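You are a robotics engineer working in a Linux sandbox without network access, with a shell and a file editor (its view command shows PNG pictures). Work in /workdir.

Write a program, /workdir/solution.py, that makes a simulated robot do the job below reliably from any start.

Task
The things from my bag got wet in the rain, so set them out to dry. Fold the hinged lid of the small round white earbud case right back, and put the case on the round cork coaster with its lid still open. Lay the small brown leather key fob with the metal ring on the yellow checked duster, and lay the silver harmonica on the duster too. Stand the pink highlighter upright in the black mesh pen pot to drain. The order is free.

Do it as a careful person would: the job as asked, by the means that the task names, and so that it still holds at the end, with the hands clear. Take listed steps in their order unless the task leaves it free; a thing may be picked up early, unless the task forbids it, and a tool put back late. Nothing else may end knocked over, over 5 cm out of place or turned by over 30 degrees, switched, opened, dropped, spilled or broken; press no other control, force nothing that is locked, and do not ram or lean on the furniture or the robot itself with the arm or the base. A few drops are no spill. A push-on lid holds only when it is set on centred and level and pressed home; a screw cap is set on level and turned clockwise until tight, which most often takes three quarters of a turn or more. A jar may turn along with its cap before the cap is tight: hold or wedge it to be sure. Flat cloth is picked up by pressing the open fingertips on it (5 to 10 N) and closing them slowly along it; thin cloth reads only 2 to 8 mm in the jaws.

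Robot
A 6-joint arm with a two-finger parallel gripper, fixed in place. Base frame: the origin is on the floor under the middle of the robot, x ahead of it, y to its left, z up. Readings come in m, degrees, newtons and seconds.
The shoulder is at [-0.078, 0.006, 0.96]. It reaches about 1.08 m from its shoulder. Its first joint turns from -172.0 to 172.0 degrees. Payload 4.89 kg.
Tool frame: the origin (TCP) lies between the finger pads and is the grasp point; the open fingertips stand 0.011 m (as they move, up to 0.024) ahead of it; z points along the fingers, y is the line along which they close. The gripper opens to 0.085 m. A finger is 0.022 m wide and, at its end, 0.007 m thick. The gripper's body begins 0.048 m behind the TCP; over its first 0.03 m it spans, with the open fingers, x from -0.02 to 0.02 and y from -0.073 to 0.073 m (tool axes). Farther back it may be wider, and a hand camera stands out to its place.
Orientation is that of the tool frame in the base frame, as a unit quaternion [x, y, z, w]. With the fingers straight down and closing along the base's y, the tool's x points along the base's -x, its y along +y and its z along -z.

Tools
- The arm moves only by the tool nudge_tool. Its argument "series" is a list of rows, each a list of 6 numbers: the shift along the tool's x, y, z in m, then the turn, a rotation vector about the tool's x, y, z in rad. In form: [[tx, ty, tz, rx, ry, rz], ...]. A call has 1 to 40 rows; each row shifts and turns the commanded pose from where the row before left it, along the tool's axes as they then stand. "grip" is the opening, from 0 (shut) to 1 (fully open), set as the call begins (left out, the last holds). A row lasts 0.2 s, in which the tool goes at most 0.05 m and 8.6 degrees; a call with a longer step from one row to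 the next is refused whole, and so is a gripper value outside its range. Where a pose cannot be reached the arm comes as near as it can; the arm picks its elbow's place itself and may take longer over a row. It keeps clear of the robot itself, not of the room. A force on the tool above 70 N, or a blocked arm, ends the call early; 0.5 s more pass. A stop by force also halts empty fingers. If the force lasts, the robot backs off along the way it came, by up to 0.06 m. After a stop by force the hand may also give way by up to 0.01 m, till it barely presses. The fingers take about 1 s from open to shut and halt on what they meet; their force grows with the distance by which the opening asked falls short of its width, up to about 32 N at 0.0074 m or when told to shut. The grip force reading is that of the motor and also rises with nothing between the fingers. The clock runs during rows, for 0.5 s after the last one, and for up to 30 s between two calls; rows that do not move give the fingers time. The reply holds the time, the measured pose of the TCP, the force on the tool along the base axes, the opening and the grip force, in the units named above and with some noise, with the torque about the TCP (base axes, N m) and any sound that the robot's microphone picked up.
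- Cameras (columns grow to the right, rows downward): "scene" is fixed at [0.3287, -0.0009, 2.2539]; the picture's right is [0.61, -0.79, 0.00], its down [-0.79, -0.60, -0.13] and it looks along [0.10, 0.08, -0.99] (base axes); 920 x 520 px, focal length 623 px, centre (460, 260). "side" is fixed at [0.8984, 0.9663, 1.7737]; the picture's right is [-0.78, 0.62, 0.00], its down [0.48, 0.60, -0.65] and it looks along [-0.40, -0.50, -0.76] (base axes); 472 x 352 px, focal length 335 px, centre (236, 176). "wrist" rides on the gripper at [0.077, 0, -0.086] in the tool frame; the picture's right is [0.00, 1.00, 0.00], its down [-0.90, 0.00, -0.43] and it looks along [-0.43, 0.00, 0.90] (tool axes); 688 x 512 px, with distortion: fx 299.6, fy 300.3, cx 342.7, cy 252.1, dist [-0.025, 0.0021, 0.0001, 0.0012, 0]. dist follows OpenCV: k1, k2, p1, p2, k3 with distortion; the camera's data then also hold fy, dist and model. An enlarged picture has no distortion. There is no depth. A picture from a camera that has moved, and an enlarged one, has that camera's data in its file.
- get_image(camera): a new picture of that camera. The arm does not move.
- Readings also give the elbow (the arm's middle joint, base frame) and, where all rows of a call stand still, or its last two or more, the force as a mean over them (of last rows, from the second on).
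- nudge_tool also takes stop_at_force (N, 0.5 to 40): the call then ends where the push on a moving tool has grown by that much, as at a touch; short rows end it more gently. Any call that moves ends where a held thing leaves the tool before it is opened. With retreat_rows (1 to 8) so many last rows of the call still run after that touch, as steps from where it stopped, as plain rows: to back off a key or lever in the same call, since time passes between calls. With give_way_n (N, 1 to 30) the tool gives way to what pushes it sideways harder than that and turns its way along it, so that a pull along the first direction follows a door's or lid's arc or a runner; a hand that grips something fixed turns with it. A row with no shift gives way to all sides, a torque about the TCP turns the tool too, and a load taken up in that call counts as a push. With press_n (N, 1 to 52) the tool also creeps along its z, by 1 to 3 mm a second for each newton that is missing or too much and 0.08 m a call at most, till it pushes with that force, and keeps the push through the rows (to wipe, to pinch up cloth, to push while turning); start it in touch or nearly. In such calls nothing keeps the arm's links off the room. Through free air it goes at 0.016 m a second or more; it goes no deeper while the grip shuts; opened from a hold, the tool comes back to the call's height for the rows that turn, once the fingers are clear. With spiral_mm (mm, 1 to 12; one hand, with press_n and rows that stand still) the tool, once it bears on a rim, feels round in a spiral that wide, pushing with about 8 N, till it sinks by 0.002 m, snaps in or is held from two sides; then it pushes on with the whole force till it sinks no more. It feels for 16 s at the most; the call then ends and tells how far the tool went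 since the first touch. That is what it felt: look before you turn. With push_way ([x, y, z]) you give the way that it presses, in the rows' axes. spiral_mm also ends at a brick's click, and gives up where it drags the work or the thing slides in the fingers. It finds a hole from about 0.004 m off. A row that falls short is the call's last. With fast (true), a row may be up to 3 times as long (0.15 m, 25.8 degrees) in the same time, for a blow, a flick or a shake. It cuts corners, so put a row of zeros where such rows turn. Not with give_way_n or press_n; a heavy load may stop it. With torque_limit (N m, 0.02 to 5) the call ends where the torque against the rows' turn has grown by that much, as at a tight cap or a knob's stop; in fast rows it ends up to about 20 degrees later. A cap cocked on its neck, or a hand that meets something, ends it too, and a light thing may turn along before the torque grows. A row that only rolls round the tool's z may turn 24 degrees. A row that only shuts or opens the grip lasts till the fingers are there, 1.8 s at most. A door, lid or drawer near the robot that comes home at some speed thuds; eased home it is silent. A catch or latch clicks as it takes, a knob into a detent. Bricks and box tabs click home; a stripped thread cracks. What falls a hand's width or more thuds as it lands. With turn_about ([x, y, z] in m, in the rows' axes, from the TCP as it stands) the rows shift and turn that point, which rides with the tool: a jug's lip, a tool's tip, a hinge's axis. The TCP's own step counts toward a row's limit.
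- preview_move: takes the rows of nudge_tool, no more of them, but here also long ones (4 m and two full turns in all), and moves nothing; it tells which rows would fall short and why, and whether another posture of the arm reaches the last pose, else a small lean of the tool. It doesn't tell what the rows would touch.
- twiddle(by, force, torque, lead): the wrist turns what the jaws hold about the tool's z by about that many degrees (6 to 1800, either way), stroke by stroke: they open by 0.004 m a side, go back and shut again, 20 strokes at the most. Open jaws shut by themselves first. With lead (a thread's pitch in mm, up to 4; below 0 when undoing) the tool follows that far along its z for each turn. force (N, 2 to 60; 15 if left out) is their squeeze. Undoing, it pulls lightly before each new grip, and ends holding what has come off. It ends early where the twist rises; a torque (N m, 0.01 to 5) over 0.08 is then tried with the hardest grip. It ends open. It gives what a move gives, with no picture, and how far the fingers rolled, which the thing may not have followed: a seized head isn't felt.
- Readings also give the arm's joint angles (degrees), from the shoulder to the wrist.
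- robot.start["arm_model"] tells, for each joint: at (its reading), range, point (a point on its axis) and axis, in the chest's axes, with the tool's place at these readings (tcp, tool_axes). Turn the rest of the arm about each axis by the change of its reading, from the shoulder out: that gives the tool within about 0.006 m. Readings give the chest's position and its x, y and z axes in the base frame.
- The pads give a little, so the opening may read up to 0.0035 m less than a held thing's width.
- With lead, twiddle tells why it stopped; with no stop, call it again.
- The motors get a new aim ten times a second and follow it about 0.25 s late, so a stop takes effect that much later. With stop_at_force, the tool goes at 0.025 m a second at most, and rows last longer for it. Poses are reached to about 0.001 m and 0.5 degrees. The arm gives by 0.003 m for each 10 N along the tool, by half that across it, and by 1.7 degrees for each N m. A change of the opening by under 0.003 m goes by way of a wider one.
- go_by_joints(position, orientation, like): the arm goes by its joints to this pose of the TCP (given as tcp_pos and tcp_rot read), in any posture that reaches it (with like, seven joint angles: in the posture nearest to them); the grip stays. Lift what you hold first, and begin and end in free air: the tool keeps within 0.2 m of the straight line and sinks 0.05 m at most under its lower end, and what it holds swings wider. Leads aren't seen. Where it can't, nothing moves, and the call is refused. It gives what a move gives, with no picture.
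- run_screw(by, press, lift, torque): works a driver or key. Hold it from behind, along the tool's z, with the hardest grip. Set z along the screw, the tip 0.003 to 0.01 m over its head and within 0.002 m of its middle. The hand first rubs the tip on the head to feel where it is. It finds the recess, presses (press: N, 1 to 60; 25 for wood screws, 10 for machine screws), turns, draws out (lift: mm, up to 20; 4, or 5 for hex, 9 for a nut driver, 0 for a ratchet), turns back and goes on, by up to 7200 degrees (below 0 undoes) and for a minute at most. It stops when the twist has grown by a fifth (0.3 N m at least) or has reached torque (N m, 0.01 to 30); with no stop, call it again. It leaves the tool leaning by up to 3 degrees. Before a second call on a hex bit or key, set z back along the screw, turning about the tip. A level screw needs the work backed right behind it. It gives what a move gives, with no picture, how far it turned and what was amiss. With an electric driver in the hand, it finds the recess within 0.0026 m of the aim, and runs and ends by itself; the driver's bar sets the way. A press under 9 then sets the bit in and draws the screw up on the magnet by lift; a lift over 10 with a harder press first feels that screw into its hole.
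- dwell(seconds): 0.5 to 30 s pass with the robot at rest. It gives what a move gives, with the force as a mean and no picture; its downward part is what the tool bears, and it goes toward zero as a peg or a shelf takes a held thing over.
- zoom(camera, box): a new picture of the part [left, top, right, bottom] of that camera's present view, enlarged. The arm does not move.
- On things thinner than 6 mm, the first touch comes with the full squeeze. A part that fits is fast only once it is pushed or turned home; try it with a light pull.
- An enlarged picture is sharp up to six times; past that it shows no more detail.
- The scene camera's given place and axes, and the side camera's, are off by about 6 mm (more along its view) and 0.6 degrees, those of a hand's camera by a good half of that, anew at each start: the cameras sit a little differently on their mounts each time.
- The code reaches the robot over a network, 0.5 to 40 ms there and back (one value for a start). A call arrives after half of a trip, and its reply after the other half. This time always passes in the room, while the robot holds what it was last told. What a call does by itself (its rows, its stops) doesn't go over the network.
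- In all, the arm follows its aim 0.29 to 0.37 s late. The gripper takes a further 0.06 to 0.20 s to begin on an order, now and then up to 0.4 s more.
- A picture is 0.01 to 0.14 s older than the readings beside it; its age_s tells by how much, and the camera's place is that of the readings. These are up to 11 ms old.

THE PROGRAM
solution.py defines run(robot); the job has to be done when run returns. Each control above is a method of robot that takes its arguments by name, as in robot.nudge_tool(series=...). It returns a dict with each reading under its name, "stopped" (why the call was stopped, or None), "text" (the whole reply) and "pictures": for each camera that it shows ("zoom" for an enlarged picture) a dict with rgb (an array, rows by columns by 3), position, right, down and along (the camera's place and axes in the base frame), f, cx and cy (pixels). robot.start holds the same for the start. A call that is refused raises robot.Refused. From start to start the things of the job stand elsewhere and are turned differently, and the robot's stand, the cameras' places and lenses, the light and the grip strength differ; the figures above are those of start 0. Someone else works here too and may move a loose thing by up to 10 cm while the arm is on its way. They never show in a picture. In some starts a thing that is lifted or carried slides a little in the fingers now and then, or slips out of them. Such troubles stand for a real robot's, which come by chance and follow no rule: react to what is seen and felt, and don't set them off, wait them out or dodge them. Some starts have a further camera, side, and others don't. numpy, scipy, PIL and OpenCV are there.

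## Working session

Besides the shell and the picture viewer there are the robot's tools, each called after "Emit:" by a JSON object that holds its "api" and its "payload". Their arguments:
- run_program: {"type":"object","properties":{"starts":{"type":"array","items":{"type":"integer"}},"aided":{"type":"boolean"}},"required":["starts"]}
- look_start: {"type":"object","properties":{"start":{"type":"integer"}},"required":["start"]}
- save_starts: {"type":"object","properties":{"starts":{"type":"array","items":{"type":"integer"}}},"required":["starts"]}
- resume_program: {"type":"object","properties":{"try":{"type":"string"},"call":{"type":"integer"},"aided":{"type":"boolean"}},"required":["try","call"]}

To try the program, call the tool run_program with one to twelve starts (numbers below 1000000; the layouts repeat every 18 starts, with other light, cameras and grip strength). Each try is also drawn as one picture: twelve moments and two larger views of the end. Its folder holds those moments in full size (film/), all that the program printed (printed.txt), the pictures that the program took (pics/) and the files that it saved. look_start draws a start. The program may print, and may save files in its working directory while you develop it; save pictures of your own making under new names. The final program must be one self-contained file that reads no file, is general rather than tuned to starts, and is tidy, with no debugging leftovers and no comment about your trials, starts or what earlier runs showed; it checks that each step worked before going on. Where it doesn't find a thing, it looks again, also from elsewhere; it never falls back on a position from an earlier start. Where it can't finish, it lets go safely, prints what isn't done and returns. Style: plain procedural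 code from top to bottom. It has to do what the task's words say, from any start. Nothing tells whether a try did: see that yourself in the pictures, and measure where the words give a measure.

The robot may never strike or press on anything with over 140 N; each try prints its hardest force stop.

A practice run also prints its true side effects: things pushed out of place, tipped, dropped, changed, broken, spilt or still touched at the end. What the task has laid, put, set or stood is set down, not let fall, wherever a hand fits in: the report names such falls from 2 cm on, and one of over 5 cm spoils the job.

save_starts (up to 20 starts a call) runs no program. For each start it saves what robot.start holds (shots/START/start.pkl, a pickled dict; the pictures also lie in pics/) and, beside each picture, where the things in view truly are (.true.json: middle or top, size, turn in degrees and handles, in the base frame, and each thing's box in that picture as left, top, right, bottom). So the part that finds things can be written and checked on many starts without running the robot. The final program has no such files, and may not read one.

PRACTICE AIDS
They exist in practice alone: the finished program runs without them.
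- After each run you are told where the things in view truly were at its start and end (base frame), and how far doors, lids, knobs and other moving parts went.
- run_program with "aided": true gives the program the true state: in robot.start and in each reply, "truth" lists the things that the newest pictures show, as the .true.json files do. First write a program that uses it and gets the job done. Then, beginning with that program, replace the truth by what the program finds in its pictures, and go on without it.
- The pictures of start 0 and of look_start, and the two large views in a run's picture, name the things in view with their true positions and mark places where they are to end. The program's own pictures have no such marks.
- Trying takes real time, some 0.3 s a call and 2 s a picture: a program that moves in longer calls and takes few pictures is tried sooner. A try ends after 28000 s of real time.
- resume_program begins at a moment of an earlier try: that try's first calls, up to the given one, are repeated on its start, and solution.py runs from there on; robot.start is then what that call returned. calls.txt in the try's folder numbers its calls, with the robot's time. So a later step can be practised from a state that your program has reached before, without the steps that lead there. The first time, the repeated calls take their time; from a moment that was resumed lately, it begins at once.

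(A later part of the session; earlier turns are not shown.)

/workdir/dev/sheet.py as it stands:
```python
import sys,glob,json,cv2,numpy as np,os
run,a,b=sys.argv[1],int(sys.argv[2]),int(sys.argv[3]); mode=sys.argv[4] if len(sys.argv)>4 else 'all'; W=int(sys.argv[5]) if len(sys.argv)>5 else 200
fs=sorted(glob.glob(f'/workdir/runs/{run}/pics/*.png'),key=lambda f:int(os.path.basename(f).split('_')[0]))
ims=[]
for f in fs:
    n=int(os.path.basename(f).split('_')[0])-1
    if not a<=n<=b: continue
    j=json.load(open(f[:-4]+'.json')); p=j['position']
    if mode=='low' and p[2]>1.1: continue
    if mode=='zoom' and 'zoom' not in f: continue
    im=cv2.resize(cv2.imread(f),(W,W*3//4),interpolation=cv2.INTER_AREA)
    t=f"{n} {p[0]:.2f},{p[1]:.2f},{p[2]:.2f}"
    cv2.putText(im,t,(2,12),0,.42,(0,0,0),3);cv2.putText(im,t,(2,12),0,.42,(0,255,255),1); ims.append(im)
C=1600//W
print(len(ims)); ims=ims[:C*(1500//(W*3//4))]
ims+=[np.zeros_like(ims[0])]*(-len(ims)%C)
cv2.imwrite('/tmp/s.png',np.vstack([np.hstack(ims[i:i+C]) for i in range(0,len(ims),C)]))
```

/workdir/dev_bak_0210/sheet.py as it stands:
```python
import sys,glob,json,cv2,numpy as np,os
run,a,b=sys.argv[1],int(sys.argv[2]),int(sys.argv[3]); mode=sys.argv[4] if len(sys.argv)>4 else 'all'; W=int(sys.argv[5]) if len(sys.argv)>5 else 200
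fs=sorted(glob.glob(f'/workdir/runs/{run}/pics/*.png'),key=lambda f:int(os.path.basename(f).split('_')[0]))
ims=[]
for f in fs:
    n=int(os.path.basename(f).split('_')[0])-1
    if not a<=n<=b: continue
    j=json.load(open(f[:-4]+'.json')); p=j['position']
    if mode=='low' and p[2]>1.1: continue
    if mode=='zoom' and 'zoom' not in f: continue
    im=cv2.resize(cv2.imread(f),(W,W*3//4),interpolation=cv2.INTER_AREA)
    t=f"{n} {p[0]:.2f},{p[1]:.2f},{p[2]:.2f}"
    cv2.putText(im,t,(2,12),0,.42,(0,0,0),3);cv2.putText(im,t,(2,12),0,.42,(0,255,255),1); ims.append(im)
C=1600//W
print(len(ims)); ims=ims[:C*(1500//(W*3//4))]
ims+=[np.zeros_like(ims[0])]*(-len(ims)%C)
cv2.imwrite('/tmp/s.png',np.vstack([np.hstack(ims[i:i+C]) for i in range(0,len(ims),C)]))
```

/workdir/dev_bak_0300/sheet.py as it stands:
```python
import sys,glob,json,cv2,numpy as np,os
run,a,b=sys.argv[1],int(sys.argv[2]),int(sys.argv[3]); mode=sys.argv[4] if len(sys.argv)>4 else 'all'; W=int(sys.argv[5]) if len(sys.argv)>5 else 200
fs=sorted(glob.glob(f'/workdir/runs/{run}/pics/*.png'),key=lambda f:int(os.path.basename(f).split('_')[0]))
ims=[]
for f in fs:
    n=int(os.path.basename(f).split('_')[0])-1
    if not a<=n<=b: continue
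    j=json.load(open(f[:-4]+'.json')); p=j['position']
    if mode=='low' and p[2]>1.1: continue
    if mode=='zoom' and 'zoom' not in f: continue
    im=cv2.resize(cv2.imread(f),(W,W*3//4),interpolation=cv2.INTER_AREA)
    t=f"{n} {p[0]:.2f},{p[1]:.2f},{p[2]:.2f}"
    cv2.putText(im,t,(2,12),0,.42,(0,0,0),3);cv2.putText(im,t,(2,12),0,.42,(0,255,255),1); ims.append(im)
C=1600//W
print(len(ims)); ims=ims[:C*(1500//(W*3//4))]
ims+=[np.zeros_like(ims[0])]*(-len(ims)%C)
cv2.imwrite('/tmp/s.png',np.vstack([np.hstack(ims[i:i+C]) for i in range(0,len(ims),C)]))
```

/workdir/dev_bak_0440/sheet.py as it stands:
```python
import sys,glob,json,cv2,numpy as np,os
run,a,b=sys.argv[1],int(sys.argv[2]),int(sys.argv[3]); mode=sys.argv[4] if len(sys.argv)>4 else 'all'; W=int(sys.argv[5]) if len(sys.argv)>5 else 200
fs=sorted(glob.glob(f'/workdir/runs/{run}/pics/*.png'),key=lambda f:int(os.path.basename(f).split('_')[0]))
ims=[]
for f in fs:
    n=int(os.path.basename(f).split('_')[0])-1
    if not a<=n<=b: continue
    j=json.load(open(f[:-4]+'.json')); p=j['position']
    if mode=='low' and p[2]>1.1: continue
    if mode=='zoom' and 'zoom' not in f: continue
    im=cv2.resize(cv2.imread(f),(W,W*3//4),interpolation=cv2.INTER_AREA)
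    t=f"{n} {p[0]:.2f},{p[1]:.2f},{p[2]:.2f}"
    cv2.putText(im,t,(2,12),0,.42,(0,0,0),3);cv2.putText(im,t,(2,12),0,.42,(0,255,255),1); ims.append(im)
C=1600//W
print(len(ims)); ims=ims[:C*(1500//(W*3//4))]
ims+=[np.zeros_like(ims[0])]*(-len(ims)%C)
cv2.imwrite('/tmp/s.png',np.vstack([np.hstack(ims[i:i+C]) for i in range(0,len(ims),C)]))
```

View /tmp/s104.png

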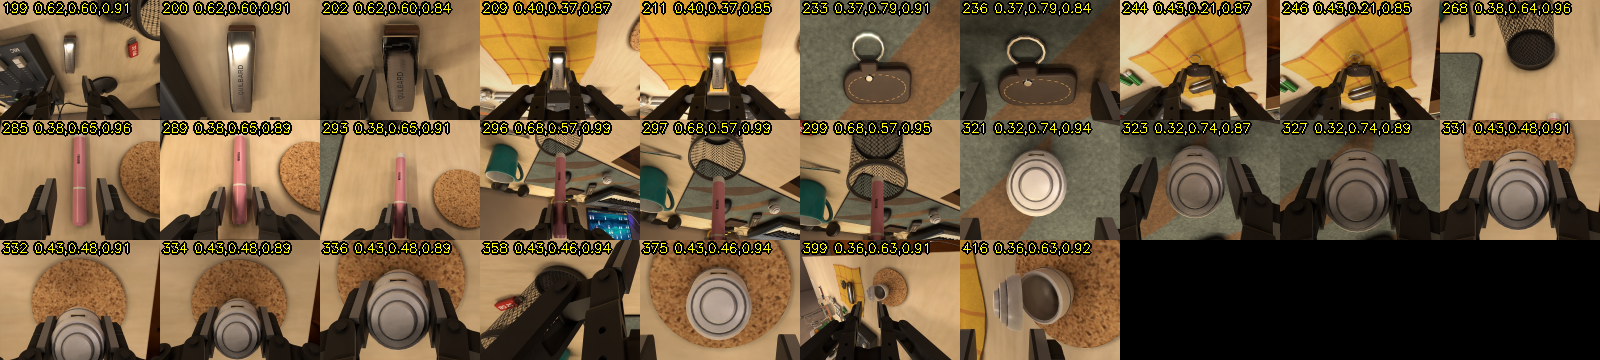

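View /tmp/s105.png

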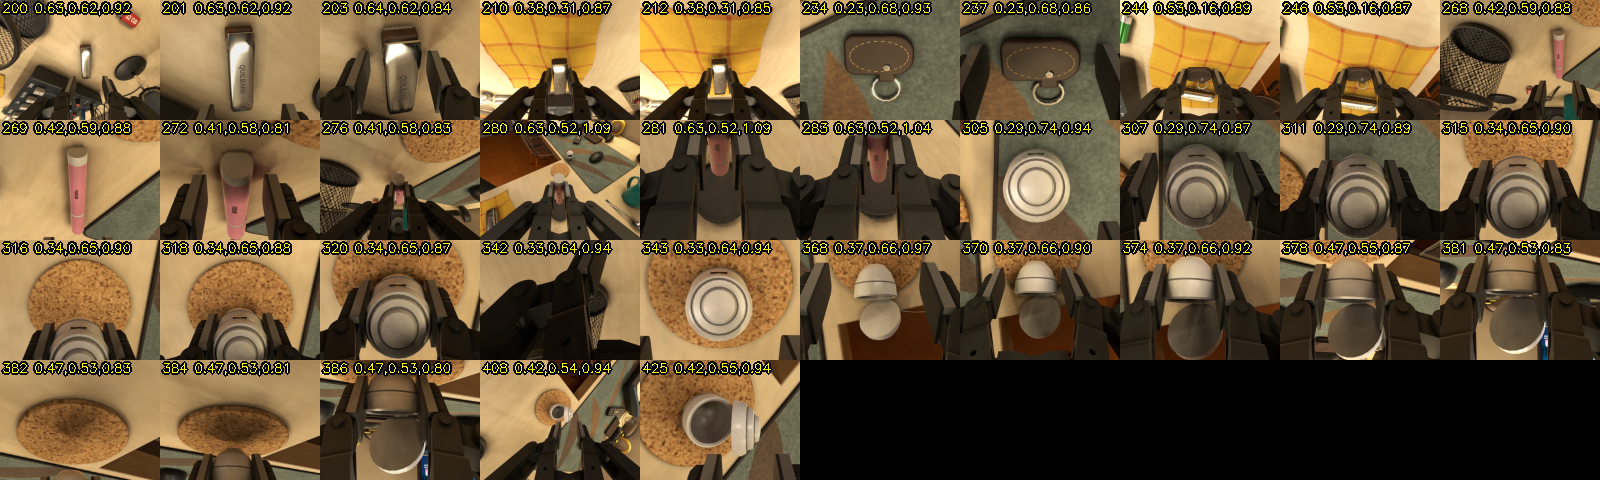

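View /tmp/s109.png

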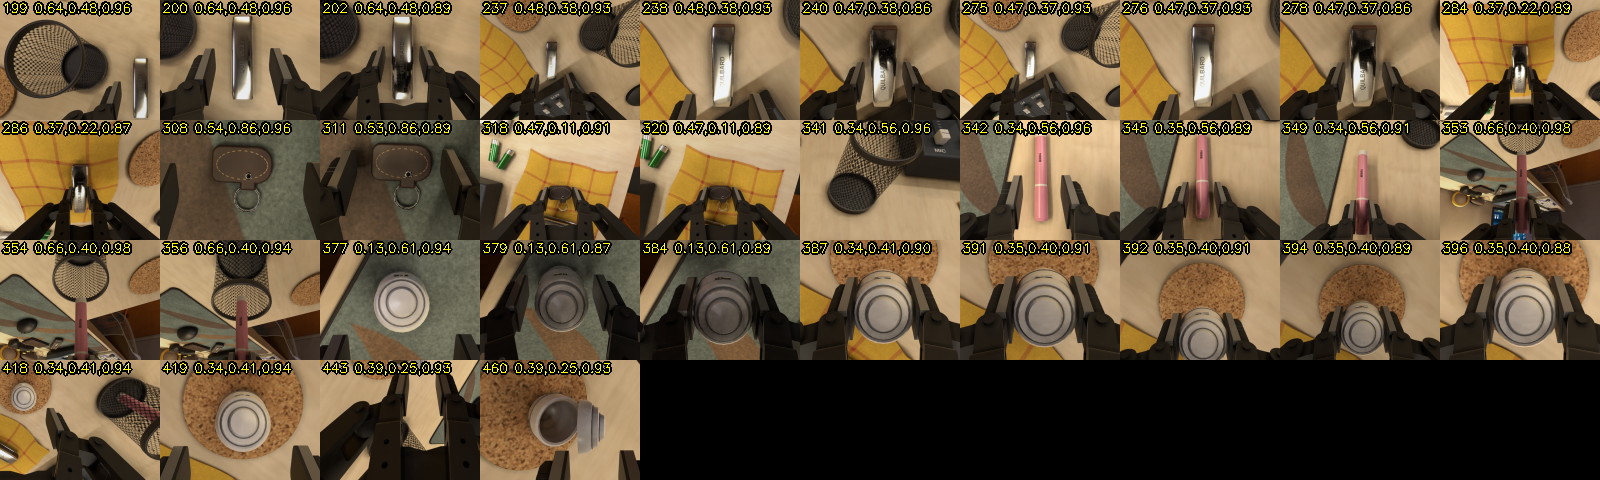

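View /tmp/s111.png

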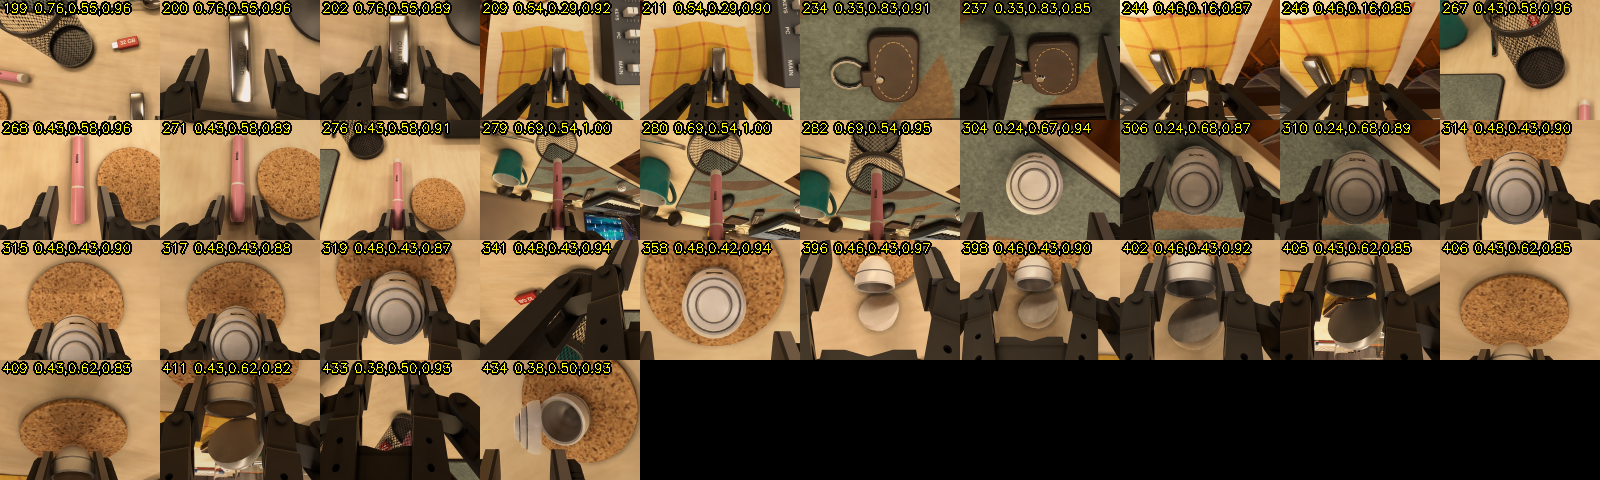

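View /tmp/s107b.png

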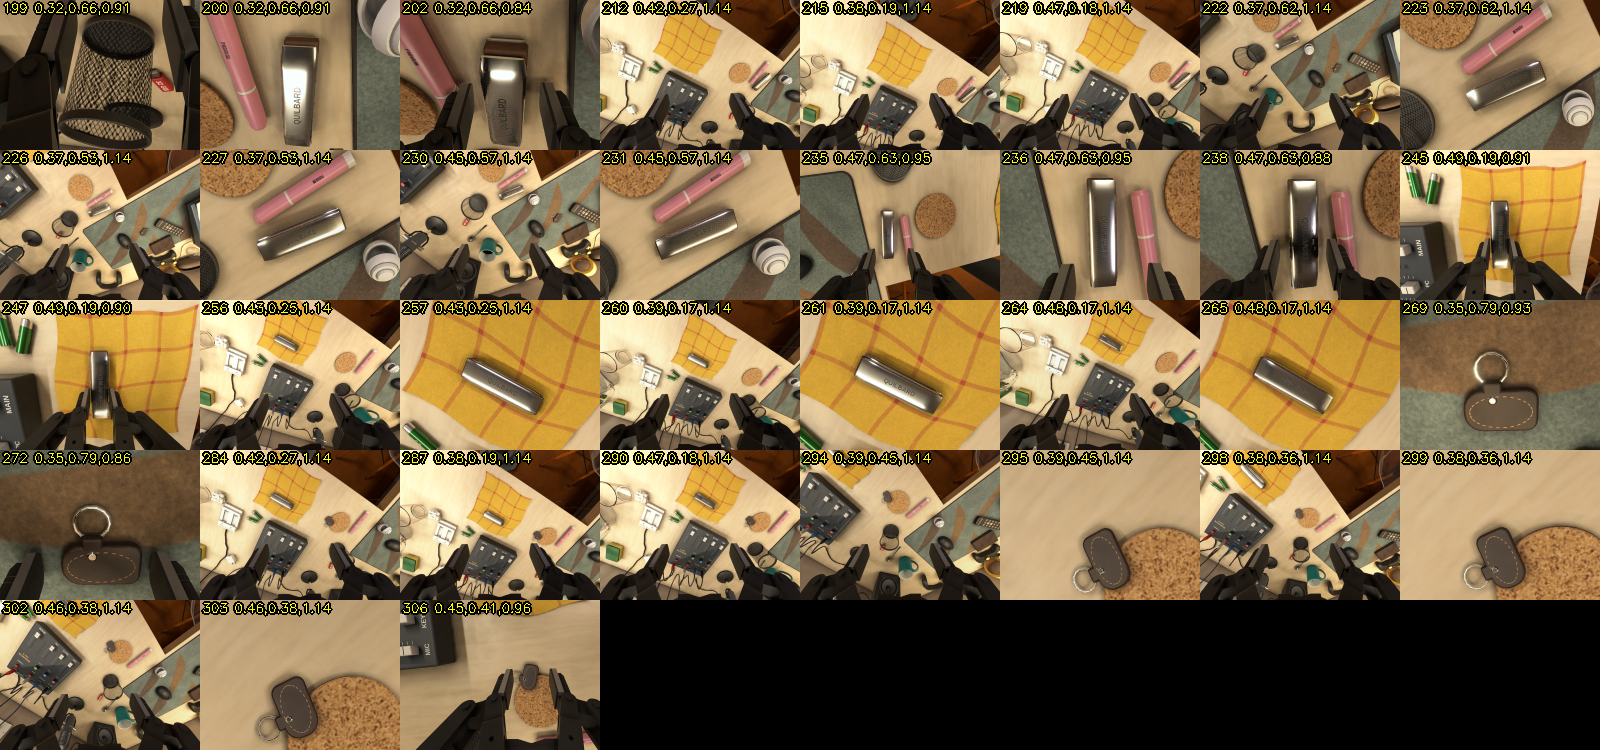

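```bash
cd /workdir/dev; python3 sheet.py 046_start109 170 290 all 200; cp /tmp/s.png /tmp/s109b.png; cd /workdir/runs/046_start109; ls pics | sed -n '60,130p' | tr '\n' ' '; echo; sed -n '172,260p' calls.txt | tr '\n' ';'
```

```text
40
092_wrist.png 095_wrist.json 095_wrist.png 099_wrist.json 099_wrist.png 102_wrist.json 102_wrist.png 106_wrist.json 106_wrist.png 111_wrist.json 111_wrist.png 112_zoom.json 112_zoom.png 115_wrist.json 115_wrist.png 116_zoom.json 116_zoom.png 119_wrist.json 119_wrist.png 120_zoom.json 120_zoom.png 124_wrist.json 124_wrist.png 125_zoom.json 125_zoom.png 128_wrist.json 128_wrist.png 129_zoom.json 129_zoom.png 133_wrist.json 133_wrist.png 134_zoom.json 134_zoom.png 138_wrist.json 138_wrist.png 139_zoom.json 139_zoom.png 142_wrist.json 142_wrist.png 143_zoom.json 143_zoom.png 146_wrist.json 146_wrist.png 147_zoom.json 147_zoom.png 151_wrist.json 151_wrist.png 152_zoom.json 152_zoom.png 155_wrist.json 155_wrist.png 156_zoom.json 156_zoom.png 159_wrist.json 159_wrist.png 160_zoom.json 160_zoom.png 164_wrist.json 164_wrist.png 165_zoom.json 165_zoom.png 168_wrist.json 168_wrist.png 169_zoom.json 169_zoom.png 172_wrist.json 172_wrist.png 173_zoom.json 173_zoom.png 177_wrist.json 177_wrist.png 
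172 247.5 s nudge_tool;173 247.5 s get_image;174 247.6 s zoom;175 252.5 s preview_move;176 259.8 s nudge_tool;177 259.9 s zoom;178 260.0 s zoom;179 264.4 s nudge_tool;180 264.4 s zoom;181 265.8 s nudge_tool;182 267.5 s nudge_tool;183 268.8 s nudge_tool;184 270.2 s preview_move;185 273.9 s nudge_tool;186 275.1 s nudge_tool;187 276.2 s nudge_tool;188 276.6 s preview_move;189 282.5 s nudge_tool;190 284.6 s nudge_tool;191 284.6 s get_image;192 284.9 s preview_move;193 287.1 s nudge_tool;194 287.1 s get_image;195 287.4 s preview_move;196 289.5 s nudge_tool;197 289.5 s get_image;198 291.1 s preview_move;199 294.4 s nudge_tool;200 294.4 s get_image;201 294.5 s zoom;202 294.8 s preview_move;203 296.9 s nudge_tool;204 296.9 s get_image;205 297.0 s zoom;206 297.3 s preview_move;207 299.4 s nudge_tool;208 299.5 s get_image;209 299.5 s zoom;210 304.1 s preview_move;211 308.2 s nudge_tool;212 308.3 s zoom;213 308.4 s zoom;214 312.8 s nudge_tool;215 312.9 s zoom;216 314.2 s nudge_tool;217 315.9 s nudge_tool;218 317.2 s nudge_tool;219 318.4 s preview_move;220 319.1 s nudge_tool;221 320.3 s nudge_tool;222 322.2 s nudge_tool;223 322.5 s preview_move;224 326.1 s nudge_tool;225 328.2 s nudge_tool;226 328.2 s get_image;227 328.6 s preview_move;228 330.6 s nudge_tool;229 330.7 s get_image;230 331.1 s preview_move;231 333.2 s nudge_tool;232 333.2 s get_image;233 335.1 s preview_move;234 338.8 s nudge_tool;235 338.8 s get_image;236 338.8 s zoom;237 339.2 s preview_move;238 341.3 s nudge_tool;239 341.3 s get_image;240 341.4 s zoom;241 341.7 s preview_move;242 343.8 s nudge_tool;243 343.8 s get_image;244 343.9 s zoom;245 348.5 s preview_move;246 352.4 s nudge_tool;247 352.4 s zoom;248 352.6 s zoom;249 357.0 s nudge_tool;250 357.0 s zoom;251 358.4 s nudge_tool;252 360.1 s nudge_tool;253 361.4 s nudge_tool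;254 362.5 s preview_move;255 365.6 s nudge_tool;256 365.7 s get_image;257 367.4 s nudge_tool;258 367.4 s get_image;259 368.7 s nudge_tool;260 370.4 s nudge_tool;
```

View /tmp/s109b.png

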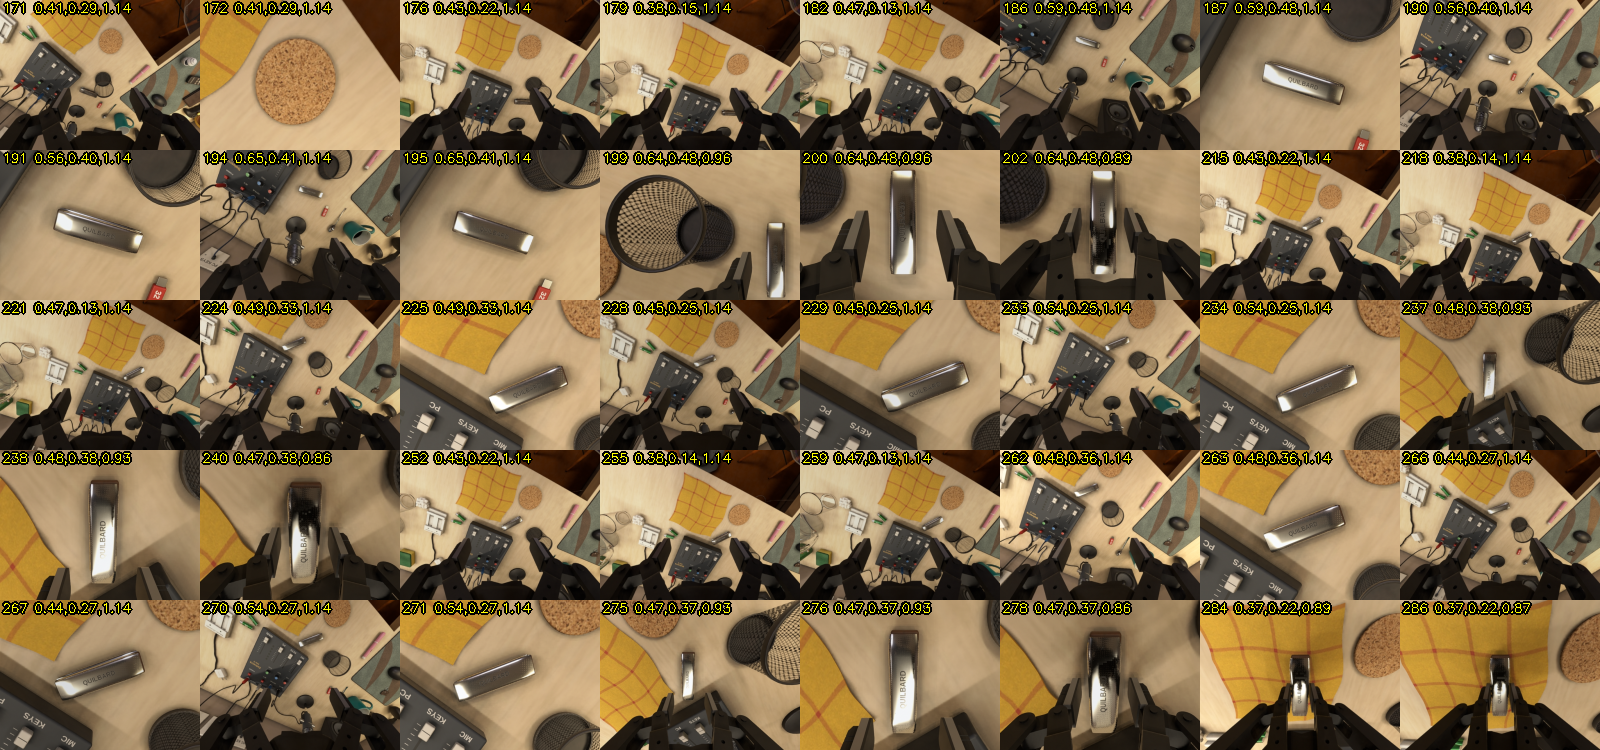

